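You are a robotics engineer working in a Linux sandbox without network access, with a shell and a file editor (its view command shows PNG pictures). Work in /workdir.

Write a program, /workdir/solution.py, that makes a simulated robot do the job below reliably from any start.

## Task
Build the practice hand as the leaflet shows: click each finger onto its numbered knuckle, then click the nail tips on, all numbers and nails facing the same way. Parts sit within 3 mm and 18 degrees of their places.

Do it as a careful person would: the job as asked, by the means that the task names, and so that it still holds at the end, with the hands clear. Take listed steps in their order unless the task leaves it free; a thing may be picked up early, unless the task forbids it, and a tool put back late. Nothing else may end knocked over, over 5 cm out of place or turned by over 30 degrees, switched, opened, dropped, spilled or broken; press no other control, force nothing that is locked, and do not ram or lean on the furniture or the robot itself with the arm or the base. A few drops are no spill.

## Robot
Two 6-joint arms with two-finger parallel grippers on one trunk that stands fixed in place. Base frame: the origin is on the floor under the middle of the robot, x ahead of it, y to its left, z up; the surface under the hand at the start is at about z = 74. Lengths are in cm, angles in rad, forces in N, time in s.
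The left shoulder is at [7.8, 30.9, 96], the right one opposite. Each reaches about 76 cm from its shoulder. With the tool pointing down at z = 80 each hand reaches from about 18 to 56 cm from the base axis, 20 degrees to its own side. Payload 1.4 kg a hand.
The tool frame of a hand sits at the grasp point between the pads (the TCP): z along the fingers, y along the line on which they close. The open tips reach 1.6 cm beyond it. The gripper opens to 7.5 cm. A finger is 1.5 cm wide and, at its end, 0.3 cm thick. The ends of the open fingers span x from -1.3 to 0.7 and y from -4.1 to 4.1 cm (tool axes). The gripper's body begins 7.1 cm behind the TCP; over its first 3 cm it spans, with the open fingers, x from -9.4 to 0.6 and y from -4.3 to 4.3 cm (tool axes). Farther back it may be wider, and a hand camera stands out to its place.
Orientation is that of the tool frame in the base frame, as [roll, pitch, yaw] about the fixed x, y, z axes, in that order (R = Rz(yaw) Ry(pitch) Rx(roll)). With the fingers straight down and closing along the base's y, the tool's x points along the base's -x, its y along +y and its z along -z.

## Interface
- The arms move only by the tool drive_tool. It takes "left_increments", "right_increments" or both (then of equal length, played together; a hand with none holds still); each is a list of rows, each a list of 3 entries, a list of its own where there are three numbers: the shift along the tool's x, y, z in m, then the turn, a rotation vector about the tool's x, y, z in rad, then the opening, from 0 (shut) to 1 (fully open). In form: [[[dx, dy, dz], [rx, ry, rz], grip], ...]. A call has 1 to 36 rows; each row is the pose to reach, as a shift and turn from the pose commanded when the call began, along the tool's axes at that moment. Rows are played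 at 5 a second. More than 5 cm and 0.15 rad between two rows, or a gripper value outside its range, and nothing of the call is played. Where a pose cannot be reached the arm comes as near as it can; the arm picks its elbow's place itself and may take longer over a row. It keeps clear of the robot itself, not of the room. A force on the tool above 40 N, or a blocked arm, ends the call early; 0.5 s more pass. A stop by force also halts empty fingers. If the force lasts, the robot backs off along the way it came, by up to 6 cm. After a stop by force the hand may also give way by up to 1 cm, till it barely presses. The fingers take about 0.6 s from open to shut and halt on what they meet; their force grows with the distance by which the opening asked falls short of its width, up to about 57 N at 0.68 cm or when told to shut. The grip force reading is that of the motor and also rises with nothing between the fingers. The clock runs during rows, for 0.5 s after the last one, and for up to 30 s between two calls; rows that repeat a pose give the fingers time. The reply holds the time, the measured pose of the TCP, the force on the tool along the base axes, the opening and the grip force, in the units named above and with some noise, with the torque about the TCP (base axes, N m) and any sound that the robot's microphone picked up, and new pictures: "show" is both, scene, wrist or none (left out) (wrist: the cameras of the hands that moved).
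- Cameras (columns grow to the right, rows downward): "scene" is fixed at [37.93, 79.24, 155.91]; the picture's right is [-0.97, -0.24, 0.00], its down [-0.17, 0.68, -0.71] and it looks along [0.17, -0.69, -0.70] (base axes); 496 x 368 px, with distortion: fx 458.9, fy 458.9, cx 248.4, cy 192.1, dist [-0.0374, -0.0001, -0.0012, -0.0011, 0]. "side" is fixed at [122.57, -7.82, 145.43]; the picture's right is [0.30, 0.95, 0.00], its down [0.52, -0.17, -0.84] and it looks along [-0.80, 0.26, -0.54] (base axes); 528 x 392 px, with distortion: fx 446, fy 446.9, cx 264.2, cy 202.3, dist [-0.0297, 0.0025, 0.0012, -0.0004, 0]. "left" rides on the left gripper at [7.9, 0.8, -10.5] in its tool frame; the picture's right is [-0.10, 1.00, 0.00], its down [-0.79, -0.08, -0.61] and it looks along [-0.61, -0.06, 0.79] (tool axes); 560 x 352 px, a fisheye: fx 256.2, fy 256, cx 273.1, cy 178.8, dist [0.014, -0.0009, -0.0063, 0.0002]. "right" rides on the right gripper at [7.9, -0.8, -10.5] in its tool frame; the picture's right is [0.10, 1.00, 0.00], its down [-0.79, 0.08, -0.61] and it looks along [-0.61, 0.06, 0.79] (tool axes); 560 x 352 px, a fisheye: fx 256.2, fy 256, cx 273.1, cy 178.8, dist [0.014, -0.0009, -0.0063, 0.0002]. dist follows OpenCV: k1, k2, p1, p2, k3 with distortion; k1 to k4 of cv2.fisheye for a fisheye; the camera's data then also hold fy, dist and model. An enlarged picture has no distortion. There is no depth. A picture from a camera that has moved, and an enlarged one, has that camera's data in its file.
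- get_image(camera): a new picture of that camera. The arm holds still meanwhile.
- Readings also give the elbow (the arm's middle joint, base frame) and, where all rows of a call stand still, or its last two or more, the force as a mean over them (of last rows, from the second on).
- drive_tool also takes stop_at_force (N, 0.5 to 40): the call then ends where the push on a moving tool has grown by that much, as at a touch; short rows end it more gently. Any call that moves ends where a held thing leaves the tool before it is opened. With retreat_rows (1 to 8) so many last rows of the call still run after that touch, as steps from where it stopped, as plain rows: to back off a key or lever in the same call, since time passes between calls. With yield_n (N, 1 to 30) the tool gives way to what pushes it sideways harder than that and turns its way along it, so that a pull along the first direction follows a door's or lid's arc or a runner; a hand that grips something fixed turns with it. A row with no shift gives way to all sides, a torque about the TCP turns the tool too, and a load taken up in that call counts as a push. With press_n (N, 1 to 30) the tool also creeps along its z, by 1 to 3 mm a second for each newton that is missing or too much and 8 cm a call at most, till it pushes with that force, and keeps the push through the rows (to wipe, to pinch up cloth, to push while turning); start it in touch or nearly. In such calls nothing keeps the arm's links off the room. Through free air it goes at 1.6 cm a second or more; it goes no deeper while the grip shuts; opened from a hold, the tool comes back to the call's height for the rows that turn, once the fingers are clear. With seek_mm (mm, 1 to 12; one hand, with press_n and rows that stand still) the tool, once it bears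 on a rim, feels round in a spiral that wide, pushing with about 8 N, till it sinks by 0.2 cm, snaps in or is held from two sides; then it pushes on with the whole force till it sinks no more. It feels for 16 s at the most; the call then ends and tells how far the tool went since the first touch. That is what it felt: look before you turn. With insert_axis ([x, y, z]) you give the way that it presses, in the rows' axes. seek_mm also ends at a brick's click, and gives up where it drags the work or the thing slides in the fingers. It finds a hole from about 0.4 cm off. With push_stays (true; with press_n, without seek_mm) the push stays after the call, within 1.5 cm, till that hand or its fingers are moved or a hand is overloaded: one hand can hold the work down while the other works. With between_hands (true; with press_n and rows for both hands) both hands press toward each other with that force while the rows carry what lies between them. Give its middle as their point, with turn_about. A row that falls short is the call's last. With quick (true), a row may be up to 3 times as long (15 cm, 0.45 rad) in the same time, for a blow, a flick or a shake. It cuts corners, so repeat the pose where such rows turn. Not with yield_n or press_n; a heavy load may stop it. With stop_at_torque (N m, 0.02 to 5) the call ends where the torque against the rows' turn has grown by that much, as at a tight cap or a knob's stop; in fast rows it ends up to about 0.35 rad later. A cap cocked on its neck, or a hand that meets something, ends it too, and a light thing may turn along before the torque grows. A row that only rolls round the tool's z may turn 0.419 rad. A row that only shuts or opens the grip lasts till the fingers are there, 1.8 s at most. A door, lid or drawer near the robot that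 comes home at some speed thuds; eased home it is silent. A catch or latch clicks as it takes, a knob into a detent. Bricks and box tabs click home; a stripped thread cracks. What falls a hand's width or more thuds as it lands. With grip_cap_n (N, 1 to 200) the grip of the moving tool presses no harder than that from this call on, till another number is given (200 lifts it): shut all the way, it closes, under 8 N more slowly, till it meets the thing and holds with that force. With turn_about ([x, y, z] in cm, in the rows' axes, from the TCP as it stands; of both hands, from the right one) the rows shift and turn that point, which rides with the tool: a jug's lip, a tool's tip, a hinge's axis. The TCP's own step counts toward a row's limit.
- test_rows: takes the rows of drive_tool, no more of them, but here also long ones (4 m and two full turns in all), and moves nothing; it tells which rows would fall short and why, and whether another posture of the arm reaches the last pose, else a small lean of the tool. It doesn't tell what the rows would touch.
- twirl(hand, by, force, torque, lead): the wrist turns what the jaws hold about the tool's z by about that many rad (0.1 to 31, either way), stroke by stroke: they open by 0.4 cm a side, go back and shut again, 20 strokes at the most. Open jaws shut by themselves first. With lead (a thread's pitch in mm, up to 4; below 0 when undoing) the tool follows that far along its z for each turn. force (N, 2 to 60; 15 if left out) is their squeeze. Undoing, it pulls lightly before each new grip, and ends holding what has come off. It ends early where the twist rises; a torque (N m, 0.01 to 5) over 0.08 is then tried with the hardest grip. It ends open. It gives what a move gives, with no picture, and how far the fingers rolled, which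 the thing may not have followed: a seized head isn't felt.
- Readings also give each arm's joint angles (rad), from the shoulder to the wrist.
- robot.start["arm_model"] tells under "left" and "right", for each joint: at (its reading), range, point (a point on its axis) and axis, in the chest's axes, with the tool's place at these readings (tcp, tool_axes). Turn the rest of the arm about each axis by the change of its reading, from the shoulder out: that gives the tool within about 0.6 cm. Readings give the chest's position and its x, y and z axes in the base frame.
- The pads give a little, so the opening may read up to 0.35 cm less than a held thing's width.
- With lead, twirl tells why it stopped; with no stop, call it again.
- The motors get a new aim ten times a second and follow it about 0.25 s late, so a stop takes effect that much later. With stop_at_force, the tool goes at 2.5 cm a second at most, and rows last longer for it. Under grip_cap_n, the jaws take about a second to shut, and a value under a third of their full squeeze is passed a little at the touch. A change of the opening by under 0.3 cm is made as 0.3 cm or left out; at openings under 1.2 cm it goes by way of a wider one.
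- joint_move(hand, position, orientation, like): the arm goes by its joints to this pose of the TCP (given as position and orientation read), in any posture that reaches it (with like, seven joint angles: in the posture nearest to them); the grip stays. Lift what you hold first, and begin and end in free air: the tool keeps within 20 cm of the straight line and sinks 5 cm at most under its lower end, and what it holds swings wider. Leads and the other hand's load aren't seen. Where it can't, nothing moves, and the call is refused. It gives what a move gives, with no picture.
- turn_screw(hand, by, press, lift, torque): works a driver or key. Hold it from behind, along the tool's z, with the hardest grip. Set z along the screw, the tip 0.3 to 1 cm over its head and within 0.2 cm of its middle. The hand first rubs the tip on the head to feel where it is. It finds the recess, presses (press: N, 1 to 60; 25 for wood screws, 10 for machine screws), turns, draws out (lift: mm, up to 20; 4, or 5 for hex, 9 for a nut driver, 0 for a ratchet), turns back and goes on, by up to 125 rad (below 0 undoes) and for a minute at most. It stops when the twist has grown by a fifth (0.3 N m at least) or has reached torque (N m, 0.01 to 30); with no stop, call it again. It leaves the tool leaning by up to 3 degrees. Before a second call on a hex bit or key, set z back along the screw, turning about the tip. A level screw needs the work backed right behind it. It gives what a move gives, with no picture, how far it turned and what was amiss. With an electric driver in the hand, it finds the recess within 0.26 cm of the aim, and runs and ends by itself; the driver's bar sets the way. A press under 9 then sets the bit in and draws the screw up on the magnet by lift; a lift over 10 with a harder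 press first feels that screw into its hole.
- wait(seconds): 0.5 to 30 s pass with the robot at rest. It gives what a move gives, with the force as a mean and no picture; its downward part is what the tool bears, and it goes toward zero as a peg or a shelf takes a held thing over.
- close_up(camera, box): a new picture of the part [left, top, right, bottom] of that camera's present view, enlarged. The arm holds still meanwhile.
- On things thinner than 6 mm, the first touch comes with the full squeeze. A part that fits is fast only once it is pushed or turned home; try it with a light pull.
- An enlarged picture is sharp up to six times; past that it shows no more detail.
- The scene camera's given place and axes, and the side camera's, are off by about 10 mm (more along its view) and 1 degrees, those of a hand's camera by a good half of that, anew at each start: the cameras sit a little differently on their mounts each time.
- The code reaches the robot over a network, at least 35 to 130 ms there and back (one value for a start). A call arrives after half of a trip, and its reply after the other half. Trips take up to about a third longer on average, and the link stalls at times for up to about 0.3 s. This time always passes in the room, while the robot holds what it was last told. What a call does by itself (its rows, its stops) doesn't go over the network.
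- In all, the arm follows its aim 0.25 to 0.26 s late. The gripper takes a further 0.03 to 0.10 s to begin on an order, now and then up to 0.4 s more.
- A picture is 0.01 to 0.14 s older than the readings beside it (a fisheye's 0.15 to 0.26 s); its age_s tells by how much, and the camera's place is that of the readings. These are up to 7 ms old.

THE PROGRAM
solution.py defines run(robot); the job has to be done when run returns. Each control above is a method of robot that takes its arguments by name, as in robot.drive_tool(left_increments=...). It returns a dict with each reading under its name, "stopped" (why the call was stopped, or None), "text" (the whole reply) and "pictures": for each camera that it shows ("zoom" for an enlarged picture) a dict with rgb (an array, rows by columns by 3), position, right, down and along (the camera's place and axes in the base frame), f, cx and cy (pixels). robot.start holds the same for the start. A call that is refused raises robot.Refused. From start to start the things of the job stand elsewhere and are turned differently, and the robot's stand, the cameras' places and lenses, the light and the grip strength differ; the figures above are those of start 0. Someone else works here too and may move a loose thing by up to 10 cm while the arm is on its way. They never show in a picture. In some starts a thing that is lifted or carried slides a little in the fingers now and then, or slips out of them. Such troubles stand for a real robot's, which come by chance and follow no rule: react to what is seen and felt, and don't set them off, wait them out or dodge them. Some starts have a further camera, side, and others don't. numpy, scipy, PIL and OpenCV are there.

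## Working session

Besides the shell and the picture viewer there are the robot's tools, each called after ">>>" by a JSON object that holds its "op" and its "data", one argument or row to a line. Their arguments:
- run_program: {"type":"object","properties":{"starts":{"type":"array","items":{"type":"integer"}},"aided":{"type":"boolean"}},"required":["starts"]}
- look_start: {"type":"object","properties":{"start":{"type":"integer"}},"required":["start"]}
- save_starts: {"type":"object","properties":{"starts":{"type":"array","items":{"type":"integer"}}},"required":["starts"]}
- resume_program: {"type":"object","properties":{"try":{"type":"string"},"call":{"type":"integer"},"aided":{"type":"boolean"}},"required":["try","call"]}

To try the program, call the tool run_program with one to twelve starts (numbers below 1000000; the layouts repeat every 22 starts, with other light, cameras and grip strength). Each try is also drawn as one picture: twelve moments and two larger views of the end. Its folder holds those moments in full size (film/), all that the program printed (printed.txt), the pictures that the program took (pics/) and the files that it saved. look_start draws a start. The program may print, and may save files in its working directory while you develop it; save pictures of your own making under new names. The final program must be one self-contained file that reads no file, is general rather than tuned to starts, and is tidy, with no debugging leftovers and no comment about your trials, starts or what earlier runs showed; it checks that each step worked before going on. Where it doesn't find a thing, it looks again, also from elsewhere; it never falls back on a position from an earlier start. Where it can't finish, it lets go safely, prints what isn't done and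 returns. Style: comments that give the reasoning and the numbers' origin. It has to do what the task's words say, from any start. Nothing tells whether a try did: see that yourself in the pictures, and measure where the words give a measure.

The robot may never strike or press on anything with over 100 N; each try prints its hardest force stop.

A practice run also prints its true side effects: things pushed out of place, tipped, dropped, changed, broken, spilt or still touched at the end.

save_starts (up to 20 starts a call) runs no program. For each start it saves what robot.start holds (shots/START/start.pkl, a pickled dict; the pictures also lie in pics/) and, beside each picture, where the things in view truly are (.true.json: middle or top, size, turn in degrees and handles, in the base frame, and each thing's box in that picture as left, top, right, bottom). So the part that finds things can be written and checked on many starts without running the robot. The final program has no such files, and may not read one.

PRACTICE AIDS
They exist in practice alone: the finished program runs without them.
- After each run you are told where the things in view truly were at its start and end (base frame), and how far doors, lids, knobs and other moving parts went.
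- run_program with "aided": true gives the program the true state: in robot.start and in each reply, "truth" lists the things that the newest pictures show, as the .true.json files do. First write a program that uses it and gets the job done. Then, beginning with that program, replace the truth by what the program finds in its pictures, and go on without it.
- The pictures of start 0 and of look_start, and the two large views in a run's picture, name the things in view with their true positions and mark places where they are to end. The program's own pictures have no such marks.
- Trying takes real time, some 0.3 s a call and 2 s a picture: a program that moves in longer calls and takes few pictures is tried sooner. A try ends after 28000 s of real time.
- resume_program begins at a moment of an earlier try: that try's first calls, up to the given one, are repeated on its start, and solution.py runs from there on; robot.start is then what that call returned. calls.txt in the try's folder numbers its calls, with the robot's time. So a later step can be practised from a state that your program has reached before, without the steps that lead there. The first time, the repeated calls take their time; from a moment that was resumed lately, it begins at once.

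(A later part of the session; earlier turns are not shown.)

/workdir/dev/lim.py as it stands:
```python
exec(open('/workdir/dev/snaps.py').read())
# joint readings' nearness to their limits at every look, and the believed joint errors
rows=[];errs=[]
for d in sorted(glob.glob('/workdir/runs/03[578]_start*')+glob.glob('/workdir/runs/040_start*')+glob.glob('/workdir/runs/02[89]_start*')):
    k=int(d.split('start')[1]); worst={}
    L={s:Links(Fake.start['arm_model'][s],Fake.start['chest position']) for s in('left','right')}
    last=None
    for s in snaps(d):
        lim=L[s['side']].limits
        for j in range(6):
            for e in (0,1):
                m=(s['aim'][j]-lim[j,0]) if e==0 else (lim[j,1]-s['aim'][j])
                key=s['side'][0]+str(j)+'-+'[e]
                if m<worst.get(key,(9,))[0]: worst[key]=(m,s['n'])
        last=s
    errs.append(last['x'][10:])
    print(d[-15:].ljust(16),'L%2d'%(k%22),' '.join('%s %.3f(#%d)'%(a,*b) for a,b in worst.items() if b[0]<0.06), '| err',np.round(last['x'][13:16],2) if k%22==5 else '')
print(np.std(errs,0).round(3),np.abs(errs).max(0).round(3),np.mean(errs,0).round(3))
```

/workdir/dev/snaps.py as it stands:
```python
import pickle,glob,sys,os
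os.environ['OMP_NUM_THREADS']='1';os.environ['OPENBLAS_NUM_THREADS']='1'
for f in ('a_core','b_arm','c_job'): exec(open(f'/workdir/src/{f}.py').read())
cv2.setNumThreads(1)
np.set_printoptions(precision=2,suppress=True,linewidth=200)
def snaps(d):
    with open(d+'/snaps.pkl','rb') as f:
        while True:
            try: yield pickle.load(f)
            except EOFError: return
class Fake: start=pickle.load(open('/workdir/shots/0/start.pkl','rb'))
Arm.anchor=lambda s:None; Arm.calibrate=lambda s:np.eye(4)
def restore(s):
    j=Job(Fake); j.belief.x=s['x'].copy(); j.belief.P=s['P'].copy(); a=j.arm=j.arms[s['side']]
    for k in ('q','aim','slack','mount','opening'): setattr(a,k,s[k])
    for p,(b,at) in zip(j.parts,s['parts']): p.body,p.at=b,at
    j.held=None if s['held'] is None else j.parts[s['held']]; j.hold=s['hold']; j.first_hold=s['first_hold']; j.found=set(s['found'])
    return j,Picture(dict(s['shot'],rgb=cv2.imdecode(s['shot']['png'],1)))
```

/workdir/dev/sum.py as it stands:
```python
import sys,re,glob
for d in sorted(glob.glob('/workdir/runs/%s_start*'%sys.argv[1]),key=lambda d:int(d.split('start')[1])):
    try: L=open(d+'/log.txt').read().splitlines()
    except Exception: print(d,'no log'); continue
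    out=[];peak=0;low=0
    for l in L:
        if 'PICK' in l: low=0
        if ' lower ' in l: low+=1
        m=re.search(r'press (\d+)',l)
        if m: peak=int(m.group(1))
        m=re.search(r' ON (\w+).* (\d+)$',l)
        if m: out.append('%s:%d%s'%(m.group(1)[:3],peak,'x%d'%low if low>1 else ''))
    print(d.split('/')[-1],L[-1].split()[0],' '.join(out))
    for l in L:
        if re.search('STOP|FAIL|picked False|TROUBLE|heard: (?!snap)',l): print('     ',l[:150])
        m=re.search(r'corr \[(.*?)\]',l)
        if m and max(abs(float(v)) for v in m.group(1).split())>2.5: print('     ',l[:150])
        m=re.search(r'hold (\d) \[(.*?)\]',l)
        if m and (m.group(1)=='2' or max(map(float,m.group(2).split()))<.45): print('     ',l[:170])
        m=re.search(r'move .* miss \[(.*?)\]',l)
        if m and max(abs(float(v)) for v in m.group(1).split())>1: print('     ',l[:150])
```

>>> {"op": "run_program", "data": {
  "starts": [313,335,357,379,401,423,445,467,489,231,233,236]
}}

```text
start 313: the program ran to its end; ended at 484 s after 277 calls; force stops 0; side effects: none; picture: runs/045_start313/film.png
truly, at the start (base frame, cm): practice hand stand middle [56.1, 27.3, 82.5], turned -93.0 degrees; practice thumb middle [50.8, 47.3, 78.4], turned -93.0 degrees; red nail tip middle [54.3, 4.6, 78.0], turned -93.0 degrees; practice index finger middle [50.4, 40.3, 79.1], turned -93.0 degrees; blue nail tip middle [49.2, 15.3, 78.0], turned -93.0 degrees; practice middle finger middle [56.5, 50.5, 79.6], turned -93.0 degrees; yellow nail tip middle [48.5, 1.3, 78.0], turned -93.0 degrees; practice ring finger middle [51.1, 54.3, 79.3], turned -93.0 degrees; green nail tip middle [48.9, 8.3, 78.0], turned -93.0 degrees; practice little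 finger middle [56.2, 43.5, 78.6], turned -93.0 degrees; purple nail tip middle [54.6, 11.6, 78.0], turned -93.0 degrees; nail peg block middle [51.7, 8.2, 75.8], turned -93.0 degrees; scrap tray middle [53.5, -17.5, 75.2], turned -90.0 degrees; finger peg block middle [53.5, 47.1, 76.0], turned -93.0 degrees
truly, at the end (base frame, cm): practice hand stand middle [56.1, 27.3, 82.5], turned -93.0 degrees; practice thumb middle [55.9, 21.6, 86.4], turned -92.0 degrees; red nail tip middle [55.8, 21.6, 89.7], turned -94.0 degrees; practice index finger middle [56.0, 24.8, 91.6], turned -89.0 degrees; blue nail tip middle [55.9, 24.8, 95.6], turned -93.0 degrees; practice middle finger middle [56.1, 26.9, 92.5], turned -88.0 degrees; yellow nail tip middle [56.1, 26.9, 97.0], turned -93.0 degrees; practice ring finger middle [56.2, 29.1, 92.0], turned -90.0 degrees; green nail tip middle [56.2, 29.1, 96.2], turned -93.0 degrees; practice little finger middle [56.3, 31.2, 90.4], turned -92.0 degrees; purple nail tip middle [56.3, 31.2, 93.9], turned -91.0 degrees; finger peg block middle [53.4, 47.1, 76.0], turned -93.0 degrees

start 335: the program ran to its end; ended at 513 s after 301 calls; force stops 0; side effects: none; picture: runs/045_start335/film.png
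truly, at the start (base frame, cm): practice hand stand middle [56.1, 27.3, 82.5], turned -93.0 degrees; practice thumb middle [50.8, 47.3, 78.4], turned -93.0 degrees; red nail tip middle [54.3, 4.6, 78.0], turned -93.0 degrees; practice index finger middle [50.4, 40.3, 79.1], turned -93.0 degrees; blue nail tip middle [49.2, 15.3, 78.0], turned -93.0 degrees; practice middle finger middle [56.5, 50.5, 79.6], turned -93.0 degrees; yellow nail tip middle [48.5, 1.3, 78.0], turned -93.0 degrees; practice ring finger middle [51.1, 54.3, 79.3], turned -93.0 degrees; green nail tip middle [48.9, 8.3, 78.0], turned -93.0 degrees; practice little finger middle [56.2, 43.5, 78.6], turned -93.0 degrees; purple nail tip middle [54.6, 11.6, 78.0], turned -93.0 degrees; nail peg block middle [51.7, 8.2, 75.8], turned -93.0 degrees; scrap tray middle [53.5, -17.5, 75.2], turned -90.0 degrees; finger peg block middle [53.5, 47.1, 76.0], turned -93.0 degrees
truly, at the end (base frame, cm): practice hand stand middle [56.1, 27.2, 82.5], turned -93.0 degrees; practice thumb middle [55.9, 21.6, 86.4], turned -93.0 degrees; red nail tip middle [55.8, 21.6, 89.7], turned -92.0 degrees; practice index finger middle [56.0, 24.7, 91.6], turned -88.0 degrees; blue nail tip middle [56.0, 24.8, 95.6], turned -93.0 degrees; practice middle finger middle [56.1, 26.9, 92.5], turned -91.0 degrees; yellow nail tip middle [56.1, 26.9, 97.0], turned -93.0 degrees; practice ring finger middle [56.2, 29.0, 92.0], turned -91.0 degrees; green nail tip middle [56.2, 29.1, 96.2], turned -92.0 degrees; practice little finger middle [56.3, 31.1, 90.4], turned -91.0 degrees; purple nail tip middle [56.3, 31.2, 93.9], turned -93.0 degrees; finger peg block middle [53.5, 47.1, 76.0], turned -93.0 degrees

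start 357: the program ran to its end; ended at 515 s after 299 calls; force stops 0; side effects: none; picture: runs/045_start357/film.png
truly, at the start (base frame, cm): practice hand stand middle [56.1, 27.3, 82.5], turned -93.0 degrees; practice thumb middle [50.8, 47.3, 78.4], turned -93.0 degrees; red nail tip middle [54.3, 4.6, 78.0], turned -93.0 degrees; practice index finger middle [50.4, 40.3, 79.1], turned -93.0 degrees; blue nail tip middle [49.2, 15.3, 78.0], turned -93.0 degrees; practice middle finger middle [56.5, 50.5, 79.6], turned -93.0 degrees; yellow nail tip middle [48.5, 1.3, 78.0], turned -93.0 degrees; practice ring finger middle [51.1, 54.3, 79.3], turned -93.0 degrees; green nail tip middle [48.9, 8.3, 78.0], turned -93.0 degrees; practice little finger middle [56.2, 43.5, 78.6], turned -93.0 degrees; purple nail tip middle [54.6, 11.6, 78.0], turned -93.0 degrees; nail peg block middle [51.7, 8.2, 75.8], turned -93.0 degrees; scrap tray middle [53.5, -17.5, 75.2], turned -90.0 degrees; finger peg block middle [53.5, 47.1, 76.0], turned -93.0 degrees
truly, at the end (base frame, cm): practice hand stand middle [56.1, 27.3, 82.5], turned -93.0 degrees; practice thumb middle [55.9, 21.6, 86.4], turned -93.0 degrees; red nail tip middle [55.8, 21.6, 89.7], turned -93.0 degrees; practice index finger middle [56.0, 24.8, 91.6], turned -94.0 degrees; blue nail tip middle [56.0, 24.8, 95.6], turned -92.0 degrees; practice middle finger middle [56.1, 26.9, 92.5], turned -90.0 degrees; yellow nail tip middle [56.1, 26.9, 97.0], turned -93.0 degrees; practice ring finger middle [56.2, 29.1, 92.0], turned -90.0 degrees; green nail tip middle [56.2, 29.1, 96.3], turned -92.0 degrees; practice little finger middle [56.3, 31.1, 90.4], turned -91.0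 degrees; purple nail tip middle [56.3, 31.2, 93.9], turned -93.0 degrees; finger peg block middle [53.5, 47.1, 76.0], turned -93.0 degrees

start 379: the program ran to its end; ended at 542 s after 308 calls; force stops 0; side effects: none; picture: runs/045_start379/film.png
truly, at the start (base frame, cm): practice hand stand middle [56.1, 27.3, 82.5], turned -93.0 degrees; practice thumb middle [50.8, 47.3, 78.4], turned -93.0 degrees; red nail tip middle [54.3, 4.6, 78.0], turned -93.0 degrees; practice index finger middle [50.4, 40.3, 79.1], turned -93.0 degrees; blue nail tip middle [49.2, 15.3, 78.0], turned -93.0 degrees; practice middle finger middle [56.5, 50.5, 79.6], turned -93.0 degrees; yellow nail tip middle [48.5, 1.3, 78.0], turned -93.0 degrees; practice ring finger middle [51.1, 54.3, 79.3], turned -93.0 degrees; green nail tip middle [48.9, 8.3, 78.0], turned -93.0 degrees; practice little finger middle [56.2, 43.5, 78.6], turned -93.0 degrees; purple nail tip middle [54.6, 11.6, 78.0], turned -93.0 degrees; nail peg block middle [51.7, 8.2, 75.8], turned -93.0 degrees; scrap tray middle [53.5, -17.5, 75.2], turned -90.0 degrees; finger peg block middle [53.5, 47.1, 76.0], turned -93.0 degrees
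truly, at the end (base frame, cm): practice hand stand middle [56.1, 27.3, 82.5], turned -93.0 degrees; practice thumb middle [55.9, 21.6, 86.4], turned -93.0 degrees; red nail tip middle [55.8, 21.6, 89.7], turned -92.0 degrees; practice index finger middle [56.0, 24.8, 91.6], turned -94.0 degrees; blue nail tip middle [56.0, 24.8, 95.6], turned -94.0 degrees; practice middle finger middle [56.1, 26.9, 92.5], turned -89.0 degrees; yellow nail tip middle [56.1, 26.9, 97.0], turned -94.0 degrees; practice ring finger middle [56.2, 29.1, 92.0], turned -88.0 degrees; green nail tip middle [56.2, 29.1, 96.2], turned -93.0 degrees; practice little finger middle [56.3, 31.2, 90.4], turned -91.0 degrees; purple nail tip middle [56.3, 31.2, 93.9], turned -92.0 degrees; finger peg block middle [53.5, 47.1, 76.0], turned -92.0 degrees

start 401: the program ran to its end; ended at 465 s after 284 calls; force stops 0; side effects: none; picture: runs/045_start401/film.png
truly, at the start (base frame, cm): practice hand stand middle [56.1, 27.3, 82.5], turned -93.0 degrees; practice thumb middle [50.8, 47.3, 78.4], turned -93.0 degrees; red nail tip middle [54.3, 4.6, 78.0], turned -93.0 degrees; practice index finger middle [50.4, 40.3, 79.1], turned -93.0 degrees; blue nail tip middle [49.2, 15.3, 78.0], turned -93.0 degrees; practice middle finger middle [56.5, 50.5, 79.6], turned -93.0 degrees; yellow nail tip middle [48.5, 1.3, 78.0], turned -93.0 degrees; practice ring finger middle [51.1, 54.3, 79.3], turned -93.0 degrees; green nail tip middle [48.9, 8.3, 78.0], turned -93.0 degrees; practice little finger middle [56.2, 43.5, 78.6], turned -93.0 degrees; purple nail tip middle [54.6, 11.6, 78.0], turned -93.0 degrees; nail peg block middle [51.7, 8.2, 75.8], turned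 -93.0 degrees; scrap tray middle [53.5, -17.5, 75.2], turned -90.0 degrees; finger peg block middle [53.5, 47.1, 76.0], turned -93.0 degrees
truly, at the end (base frame, cm): practice hand stand middle [56.1, 27.3, 82.5], turned -93.0 degrees; practice thumb middle [55.9, 21.6, 86.4], turned -92.0 degrees; red nail tip middle [55.8, 21.6, 89.7], turned -94.0 degrees; practice index finger middle [56.0, 24.8, 91.6], turned -89.0 degrees; blue nail tip middle [56.0, 24.8, 95.6], turned -92.0 degrees; practice middle finger middle [56.1, 26.9, 92.5], turned -89.0 degrees; yellow nail tip middle [56.1, 27.0, 97.0], turned -94.0 degrees; practice ring finger middle [56.2, 29.1, 92.0], turned -92.0 degrees; green nail tip middle [56.2, 29.1, 96.2], turned -92.0 degrees; practice little finger middle [56.3, 31.2, 90.4], turned -92.0 degrees; purple nail tip middle [56.3, 31.2, 93.9], turned -97.0 degrees; finger peg block middle [53.4, 47.1, 76.0], turned -93.0 degrees

start 423: the program ran to its end; ended at 510 s after 301 calls; force stops 0; side effects: none; picture: runs/045_start423/film.png
truly, at the start (base frame, cm): practice hand stand middle [56.1, 27.3, 82.5], turned -93.0 degrees; practice thumb middle [50.8, 47.3, 78.4], turned -93.0 degrees; red nail tip middle [54.3, 4.6, 78.0], turned -93.0 degrees; practice index finger middle [50.4, 40.3, 79.1], turned -93.0 degrees; blue nail tip middle [49.2, 15.3, 78.0], turned -93.0 degrees; practice middle finger middle [56.5, 50.5, 79.6], turned -93.0 degrees; yellow nail tip middle [48.5, 1.3, 78.0], turned -93.0 degrees; practice ring finger middle [51.1, 54.3, 79.3], turned -93.0 degrees; green nail tip middle [48.9, 8.3, 78.0], turned -93.0 degrees; practice little finger middle [56.2, 43.5,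 78.6], turned -93.0 degrees; purple nail tip middle [54.6, 11.6, 78.0], turned -93.0 degrees; nail peg block middle [51.7, 8.2, 75.8], turned -93.0 degrees; scrap tray middle [53.5, -17.5, 75.2], turned -90.0 degrees; finger peg block middle [53.5, 47.1, 76.0], turned -93.0 degrees
truly, at the end (base frame, cm): practice hand stand middle [56.1, 27.2, 82.5], turned -93.0 degrees; practice thumb middle [55.9, 21.6, 86.4], turned -93.0 degrees; red nail tip middle [55.8, 21.6, 89.7], turned -93.0 degrees; practice index finger middle [56.0, 24.7, 91.6], turned -93.0 degrees; blue nail tip middle [56.0, 24.8, 95.6], turned -93.0 degrees; practice middle finger middle [56.1, 26.9, 92.5], turned -90.0 degrees; yellow nail tip middle [56.1, 26.9, 97.0], turned -93.0 degrees; practice ring finger middle [56.2, 29.0, 92.0], turned -91.0 degrees; green nail tip middle [56.2, 29.1, 96.2], turned -94.0 degrees; practice little finger middle [56.3, 31.1, 90.4], turned -90.0 degrees; purple nail tip middle [56.3, 31.2, 93.9], turned -93.0 degrees; finger peg block middle [53.5, 47.2, 76.0], turned -93.0 degrees

start 445: the program ran to its end; ended at 494 s after 285 calls; force stops 0; side effects: none; picture: runs/045_start445/film.png
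truly, at the start (base frame, cm): practice hand stand middle [56.1, 27.3, 82.5], turned -93.0 degrees; practice thumb middle [50.8, 47.3, 78.4], turned -93.0 degrees; red nail tip middle [54.3, 4.6, 78.0], turned -93.0 degrees; practice index finger middle [50.4, 40.3, 79.1], turned -93.0 degrees; blue nail tip middle [49.2, 15.3, 78.0], turned -93.0 degrees; practice middle finger middle [56.5, 50.5, 79.6], turned -93.0 degrees; yellow nail tip middle [48.5, 1.3, 78.0], turned -93.0 degrees; practice ring finger middle [51.1, 54.3, 79.3], turned -93.0 degrees; green nail tip middle [48.9, 8.3, 78.0], turned -93.0 degrees; practice little finger middle [56.2, 43.5, 78.6], turned -93.0 degrees; purple nail tip middle [54.6, 11.6, 78.0], turned -93.0 degrees; nail peg block middle [51.7, 8.2, 75.8], turned -93.0 degrees; scrap tray middle [53.5, -17.5, 75.2], turned -90.0 degrees; finger peg block middle [53.5, 47.1, 76.0], turned -93.0 degrees
truly, at the end (base frame, cm): practice hand stand middle [56.1, 27.3, 82.5], turned -93.0 degrees; practice thumb middle [55.8, 21.6, 86.4], turned -92.0 degrees; red nail tip middle [55.8, 21.6, 89.7], turned -93.0 degrees; practice index finger middle [56.0, 24.8, 91.6], turned -90.0 degrees; blue nail tip middle [55.9, 24.8, 95.6], turned -93.0 degrees; practice middle finger middle [56.1, 26.9, 92.5], turned -92.0 degrees; yellow nail tip middle [56.1, 26.9, 97.0], turned -93.0 degrees; practice ring finger middle [56.2, 29.1, 92.0], turned -92.0 degrees; green nail tip middle [56.1, 29.1, 96.2], turned -92.0 degrees; practice little finger middle [56.3, 31.2, 90.4], turned -91.0 degrees; purple nail tip middle [56.3, 31.2, 93.9], turned -95.0 degrees; finger peg block middle [53.5, 47.1, 76.0], turned -93.0 degrees

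start 467: the program ran to its end; ended at 504 s after 301 calls; force stops 0; side effects: none; picture: runs/045_start467/film.png
truly, at the start (base frame, cm): practice hand stand middle [56.1, 27.3, 82.5], turned -93.0 degrees; practice thumb middle [50.8, 47.3, 78.4], turned -93.0 degrees; red nail tip middle [54.3, 4.6, 78.0], turned -93.0 degrees; practice index finger middle [50.4, 40.3, 79.1], turned -93.0 degrees; blue nail tip middle [49.2, 15.3, 78.0], turned -93.0 degrees; practice middle finger middle [56.5, 50.5, 79.6], turned -93.0 degrees; yellow nail tip middle [48.5, 1.3, 78.0], turned -93.0 degrees; practice ring finger middle [51.1, 54.3, 79.3], turned -93.0 degrees; green nail tip middle [48.9, 8.3, 78.0], turned -93.0 degrees; practice little finger middle [56.2, 43.5, 78.6], turned -93.0 degrees; purple nail tip middle [54.6, 11.6, 78.0], turned -93.0 degrees; nail peg block middle [51.7, 8.2, 75.8], turned -93.0 degrees; scrap tray middle [53.5, -17.5, 75.2], turned -90.0 degrees; finger peg block middle [53.5, 47.1, 76.0], turned -93.0 degrees
truly, at the end (base frame, cm): practice hand stand middle [56.1, 27.3, 82.5], turned -93.0 degrees; practice thumb middle [55.9, 21.6, 86.4], turned -92.0 degrees; red nail tip middle [55.8, 21.6, 89.7], turned -92.0 degrees; practice index finger middle [56.0, 24.8, 91.6], turned -90.0 degrees; blue nail tip middle [55.9, 24.8, 95.6], turned -92.0 degrees; practice middle finger middle [56.1, 26.9, 92.5], turned -92.0 degrees; yellow nail tip middle [56.1, 26.9, 97.0], turned -94.0 degrees; practice ring finger middle [56.2, 29.1, 92.0], turned -91.0 degrees; green nail tip middle [56.2, 29.1, 96.2], turned -93.0 degrees; practice little finger middle [56.3, 31.1, 90.4], turned -92.0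 degrees; purple nail tip middle [56.3, 31.3, 94.0], turned -94.0 degrees; finger peg block middle [53.4, 47.1, 76.0], turned -92.0 degrees

start 489: the program ran to its end; ended at 536 s after 309 calls; force stops 0; side effects: none; picture: runs/045_start489/film.png
truly, at the start (base frame, cm): practice hand stand middle [56.1, 27.3, 82.5], turned -93.0 degrees; practice thumb middle [50.8, 47.3, 78.4], turned -93.0 degrees; red nail tip middle [54.3, 4.6, 78.0], turned -93.0 degrees; practice index finger middle [50.4, 40.3, 79.1], turned -93.0 degrees; blue nail tip middle [49.2, 15.3, 78.0], turned -93.0 degrees; practice middle finger middle [56.5, 50.5, 79.6], turned -93.0 degrees; yellow nail tip middle [48.5, 1.3, 78.0], turned -93.0 degrees; practice ring finger middle [51.1, 54.3, 79.3], turned -93.0 degrees; green nail tip middle [48.9, 8.3, 78.0], turned -93.0 degrees; practice little finger middle [56.2, 43.5, 78.6], turned -93.0 degrees; purple nail tip middle [54.6, 11.6, 78.0], turned -93.0 degrees; nail peg block middle [51.7, 8.2, 75.8], turned -93.0 degrees; scrap tray middle [53.5, -17.5, 75.2], turned -90.0 degrees; finger peg block middle [53.5, 47.1, 76.0], turned -93.0 degrees
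truly, at the end (base frame, cm): practice hand stand middle [56.1, 27.3, 82.5], turned -93.0 degrees; practice thumb middle [55.9, 21.6, 86.4], turned -93.0 degrees; red nail tip middle [55.8, 21.6, 89.7], turned -92.0 degrees; practice index finger middle [56.0, 24.8, 91.6], turned -90.0 degrees; blue nail tip middle [56.0, 24.8, 95.6], turned -94.0 degrees; practice middle finger middle [56.1, 26.9, 92.5], turned -90.0 degrees; yellow nail tip middle [56.1, 26.9, 97.0], turned -93.0 degrees; practice ring finger middle [56.2, 29.0, 92.0], turned -92.0 degrees; green nail tip middle [56.2, 29.1, 96.2], turned -91.0 degrees; practice little finger middle [56.3, 31.1, 90.4], turned -92.0 degrees; purple nail tip middle [56.3, 31.2, 93.9], turned -93.0 degrees; finger peg block middle [53.4, 47.0, 76.0], turned -93.0 degrees

start 231: the program ran to its end; ended at 495 s after 279 calls; force stops 0; side effects: none; picture: runs/045_start231/film.png
truly, at the start (base frame, cm): practice hand stand middle [52.0, 16.4, 82.5], turned -91.0 degrees; practice thumb middle [46.1, 36.3, 78.4], turned -91.0 degrees; red nail tip middle [50.8, -6.3, 78.0], turned -91.0 degrees; practice index finger middle [46.0, 29.3, 79.1], turned -91.0 degrees; blue nail tip middle [45.4, 4.3, 78.0], turned -91.0 degrees; practice middle finger middle [51.8, 39.7, 79.6], turned -91.0 degrees; yellow nail tip middle [45.2, -9.7, 78.0], turned -91.0 degrees; practice ring finger middle [46.3, 43.3, 79.3], turned -91.0 degrees; green nail tip middle [45.3, -2.7, 78.0], turned -91.0 degrees; practice little finger middle [51.7, 32.7, 78.6], turned -91.0 degrees; purple nail tip middle [51.0, 0.7, 78.0], turned -91.0 degrees; nail peg block middle [48.2, -2.8, 75.8], turned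 -91.0 degrees; finger peg block middle [48.9, 36.2, 76.0], turned -91.0 degrees; scrap tray middle [48.5, -27.5, 75.2], turned -90.0 degrees
truly, at the end (base frame, cm): practice hand stand middle [52.1, 16.4, 82.5], turned -91.0 degrees; practice thumb middle [51.9, 10.7, 86.4], turned -90.0 degrees; red nail tip middle [51.9, 10.7, 89.7], turned -90.0 degrees; practice index finger middle [52.0, 13.9, 91.6], turned -91.0 degrees; blue nail tip middle [52.0, 13.9, 95.6], turned -90.0 degrees; practice middle finger middle [52.1, 16.0, 92.5], turned -91.0 degrees; yellow nail tip middle [52.0, 16.1, 97.0], turned -92.0 degrees; practice ring finger middle [52.1, 18.2, 92.0], turned -91.0 degrees; green nail tip middle [52.1, 18.2, 96.2], turned -91.0 degrees; practice little finger middle [52.1, 20.3, 90.4], turned -86.0 degrees; purple nail tip middle [52.1, 20.3, 93.9], turned -92.0 degrees; finger peg block middle [48.9, 36.2, 76.0], turned -91.0 degrees; scrap tray middle [48.5, -27.5, 75.2], turned -90.0 degrees

start 233: the program ran to its end; ended at 508 s after 286 calls; force stops 0; side effects: none; picture: runs/045_start233/film.png
truly, at the start (base frame, cm): practice hand stand middle [51.7, 17.2, 82.5], turned -89.0 degrees; practice thumb middle [45.2, 36.9, 78.4], turned -89.0 degrees; red nail tip middle [51.2, -5.6, 78.0], turned -89.0 degrees; practice index finger middle [45.3, 29.9, 79.1], turned -89.0 degrees; blue nail tip middle [45.5, 4.9, 78.0], turned -89.0 degrees; practice middle finger middle [50.8, 40.4, 79.6], turned -89.0 degrees; yellow nail tip middle [45.6, -9.1, 78.0], turned -89.0 degrees; practice ring finger middle [45.2, 43.9, 79.3], turned -89.0 degrees; green nail tip middle [45.6, -2.1, 78.0], turned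 -89.0 degrees; practice little finger middle [50.9, 33.4, 78.6], turned -89.0 degrees; purple nail tip middle [51.1, 1.4, 78.0], turned -89.0 degrees; finger peg block middle [48.0, 36.9, 76.0], turned -89.0 degrees; scrap tray middle [48.5, -22.5, 75.2], turned -90.0 degrees
truly, at the end (base frame, cm): practice hand stand middle [51.8, 17.2, 82.5], turned -89.0 degrees; practice thumb middle [51.8, 11.5, 86.4], turned -89.0 degrees; red nail tip middle [51.8, 11.5, 89.7], turned -88.0 degrees; practice index finger middle [51.8, 14.7, 91.6], turned -87.0 degrees; blue nail tip middle [51.7, 14.7, 95.6], turned -90.0 degrees; practice middle finger middle [51.8, 16.8, 92.5], turned -89.0 degrees; yellow nail tip middle [51.7, 16.8, 97.0], turned -90.0 degrees; practice ring finger middle [51.7, 19.0, 92.0], turned -90.0 degrees; green nail tip middle [51.7, 19.0, 96.2], turned -89.0 degrees; practice little finger middle [51.7, 21.1, 90.4], turned -88.0 degrees; purple nail tip middle [51.7, 21.1, 93.9], turned -89.0 degrees; finger peg block middle [48.0, 36.9, 76.0], turned -89.0 degrees; scrap tray middle [48.5, -22.5, 75.2], turned -90.0 degrees

start 236: the program ran to its end; ended at 479 s after 287 calls; force stops 0; side effects: none; picture: runs/045_start236/film.png
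truly, at the start (base frame, cm): practice hand stand middle [51.8, 19.2, 82.5], turned -89.0 degrees; practice thumb middle [45.0, 38.8, 78.4], turned -89.0 degrees; red nail tip middle [51.6, -3.6, 78.0], turned -89.0 degrees; practice index finger middle [45.1, 31.8, 79.1], turned -89.0 degrees; blue nail tip middle [45.7, 6.8, 78.0], turned -89.0 degrees; practice middle finger middle [50.5, 42.4, 79.6], turned -89.0 degrees; yellow nail tip middle [46.0, -7.2, 78.0], turned -89.0 degrees; practice ring finger middle [44.8, 45.8, 79.3], turned -89.0 degrees; green nail tip middle [45.9, -0.2, 78.0], turned -89.0 degrees; practice little finger middle [50.7, 35.4, 78.6], turned -89.0 degrees; purple nail tip middle [51.4, 3.4, 78.0], turned -89.0 degrees; nail peg block middle [48.7, -0.1, 75.8], turned -89.0 degrees; finger peg block middle [47.8, 38.9, 76.0], turned -89.0 degrees; scrap tray middle [48.5, -22.5, 75.2], turned -90.0 degrees
truly, at the end (base frame, cm): practice hand stand middle [51.8, 19.2, 82.5], turned -89.0 degrees; practice thumb middle [51.9, 13.6, 86.4], turned -88.0 degrees; red nail tip middle [51.9, 13.6, 89.7], turned -88.0 degrees; practice index finger middle [51.8, 16.7, 91.6], turned -89.0 degrees; blue nail tip middle [51.8, 16.7, 95.6], turned -88.0 degrees; practice middle finger middle [51.8, 18.9, 92.5], turned -90.0 degrees; yellow nail tip middle [51.8, 18.9, 97.0], turned -89.0 degrees; practice ring finger middle [51.7, 21.0, 92.0], turned -89.0 degrees; green nail tip middle [51.7, 21.0, 96.2], turned -89.0 degrees; practice little finger middle [51.7, 23.1, 90.4], turned -87.0 degrees; purple nail tip middle [51.6, 23.1, 93.9], turned -88.0 degrees; finger peg block middle [47.7, 38.8, 76.0], turned -89.0 degrees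; scrap tray middle [48.5, -22.5, 75.2], turned -90.0 degrees
```

```bash
cd /workdir && rm -rf src_045 && cp -r src src_045 && python3 dev/sum.py 045 | cut -c1-200; echo; grep -c "REACH\|ANCHOR" runs/045_*/log.txt | tr '\n' ' '; echo; for d in runs/045_start*; do echo -n "${d##*_} "; awk '/PICK/{p=$5} /shut dz/{if(p=="middle"||p=="ring"){s=$0; sub(/.*shut dz/,"",s); sub(/ q .*/,"",s); printf "%s%s ", p, s}}' $d/log.txt; echo; done; sed -i "s#glob.glob('/workdir/runs/03\[578\]_start\*').*)):#glob.glob('/workdir/runs/045_start*')):#; s/b\[0\]<0.06/b[0]<0.12/" dev/lim.py; python3 dev/lim.py
```

```text
045_start231 495.3 thu:27 ind:22 lit:22 mid:22 rin:16 red:22 blu:27 pur:27 yel:22 gre:22
045_start233 507.5 thu:27 ind:22 lit:22 mid:16 rin:22 red:13 blu:22 pur:27 yel:22 gre:22
045_start236 478.6 thu:22 ind:22 lit:16 mid:22x2 rin:22 red:22 blu:22 pur:13 yel:16 gre:16
       168.0  357   9      hold 2 [0.81 0.83] [-0.02  0.03  0.07] [-0.2 -0.7] loose [-0.02  0.03  0.07] BASE [ 0.79 -0.03  2.  ] [-0.3 -0.2  0.2] middl 1.68
045_start313 484.0 thu:22 ind:16 lit:16 mid:22 rin:22 red:22 blu:22 pur:22 yel:16 gre:13
       312.6  683  14      hold 2 [0.73 0.83] [ 0.1  -0.12 -0.03] [-2.   0.8] loose [ 0.1  -0.12 -0.03] BASE [-2.88 -0.37  1.71] [-2.2  1.  -1.3] blue  1.55
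       358.2  819  16      hold 2 [0.31 0.6 ] [0.08 0.11 0.09] [-0.9  0. ] loose [0.08 0.11 0.09] BASE [-2.68  0.36  1.93] [-0.9 -0.4 -0.2] purpl 1.59
045_start335 512.5 thu:22 ind:16 lit:16 mid:22 rin:22 red:27 blu:22 pur:13 yel:22 gre:22
045_start357 514.5 thu:22 ind:22 lit:16 mid:22 rin:16 red:22 blu:16 pur:16 yel:16 gre:13
045_start379 542.1 thu:27 ind:22 lit:16 mid:22 rin:16 red:13 blu:22 pur:27 yel:16 gre:27
       130.2  291   6 closed FAIL left 1.57 [ 0.18 -0.23  0.17]
       255.2  559  10      hold 2 [0.37 0.61] [0.   0.02 0.33] [ 0.5 -0.2] loose [0.   0.02 0.33] BASE [-2.82  0.06  2.81] [ 0.6 -0.4 -0. ] ring  1.61
045_start401 464.7 thu:16 ind:22 lit:22 mid:16 rin:22 red:16 blu:13 pur:22 yel:13 gre:16
045_start423 510.0 thu:22 ind:22 lit:27 mid:16 rin:16 red:16 blu:22 pur:22 yel:22 gre:13
       236.2  539  10      hold 2 [0.27 0.53] [-0.03  0.01  0.31] [0.5 0.9] loose [-0.03  0.01  0.31] BASE [-2.83  0.34  3.11] [0.6 0.3 0.1] ring  1.58
       333.0  787  15      hold 2 [0.72 0.83] [ 0.1  -0.14 -0.06] [-1.3  1.4] loose [ 0.1  -0.14 -0.06] BASE [-2.85 -0.16  1.57] [-1.5  1.5 -0.6] blue  1.55
045_start445 493.7 thu:22 ind:16 lit:27 mid:16 rin:22 red:22 blu:16 pur:22 yel:22 gre:13
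045_start467 504.3 thu:22 ind:16 lit:22 mid:16 rin:22 red:22 blu:16 pur:27 yel:22 gre:22
045_start489 535.6 thu:22 ind:16 lit:27 mid:16 rin:16 red:27 blu:22 pur:13 yel:16 gre:22

runs/045_start231/log.txt:0 runs/045_start233/log.txt:0 runs/045_start236/log.txt:0 runs/045_start313/log.txt:0 runs/045_start335/log.txt:0 runs/045_start357/log.txt:0 runs/045_start379/log.txt:0 runs/045_start401/log.txt:0 runs/045_start423/log.txt:0 runs/045_start445/log.txt:0 runs/045_start467/log.txt:0 runs/045_start489/log.txt:0 
start231 middle [0.01 0.01] ring [0. 0.] 
start233 middle [0.01 0.01] ring [0.01 0.02] 
start236 middle [0.02 0.02] ring [0.02 0.02] 
start313 middle [0.01 0.01] ring [-0.02 -0.01] 
start335 middle [0.07 0.07] ring [0.15 0.09] 
start357 middle [0.13 0.13] ring [0.16 0.16] 
start379 middle [-0.06 -0.06] ring [0.21 0.16] 
start401 middle [0.16 0.15] ring [0.13 0.01] 
start423 middle [0.12 0.12] ring [0.35 0.35] 
start445 middle [0.19 0.18] ring [ 0.19 -0.02] 
start467 middle [0.1 0.1] ring [0.29 0.29] 
start489 middle [0.3  0.19] ring [0.09 0.12] 
ns/045_start231  L11  | err 
ns/045_start233  L13  | err 
ns/045_start236  L16  | err 
ns/045_start313  L 5  | err [-0.02  0.01  0.06]
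ns/045_start335  L 5  | err [-0.02  0.02  0.05]
ns/045_start357  L 5  | err [-0.02  0.02  0.06]
ns/045_start379  L 5  | err [-0.02  0.01  0.06]
ns/045_start401  L 5  | err [-0.01  0.02  0.05]
ns/045_start423  L 5  | err [-0.02  0.01  0.06]
ns/045_start445  L 5  | err [-0.02  0.02  0.06]
ns/045_start467  L 5  | err [-0.02  0.01  0.07]
ns/045_start489  L 5  | err [-0.01  0.02  0.06]
[0.01 0.   0.01 0.01 0.01 0.03 0.01 0.01 0.   0.01 0.01 0.02] [0.02 0.01 0.01 0.06 0.02 0.07 0.02 0.02 0.01 0.05 0.03 0.06] [ 0.01  0.    0.   -0.02  0.01  0.05 -0.    0.   -0.    0.01  0.   -0.01]
```

```bash
cd /workdir && diff -r src src_045 && cat src/a_core.py src/b_arm.py src/c_job.py > solution.py && wc solution.py && python3 -m py_compile solution.py && awk 'length>120' solution.py | wc -l && grep -n -i -E "open\(|pickle|json|truth|debug|trial|start [0-9]|run [0-9]|earlier|imwrite|\.save" solution.py; cp solution.py final_046.py
```

```text
 1074  7512 56250 solution.py
0
288:                trial = pose(pivot * (scale - 1), turn(unit(pivot) * roll)) @ T
289:                u, n = self.trace(S, trial)
297:                    winner = votes.max(), trial, np.array([column, row]) * blur - reach
```

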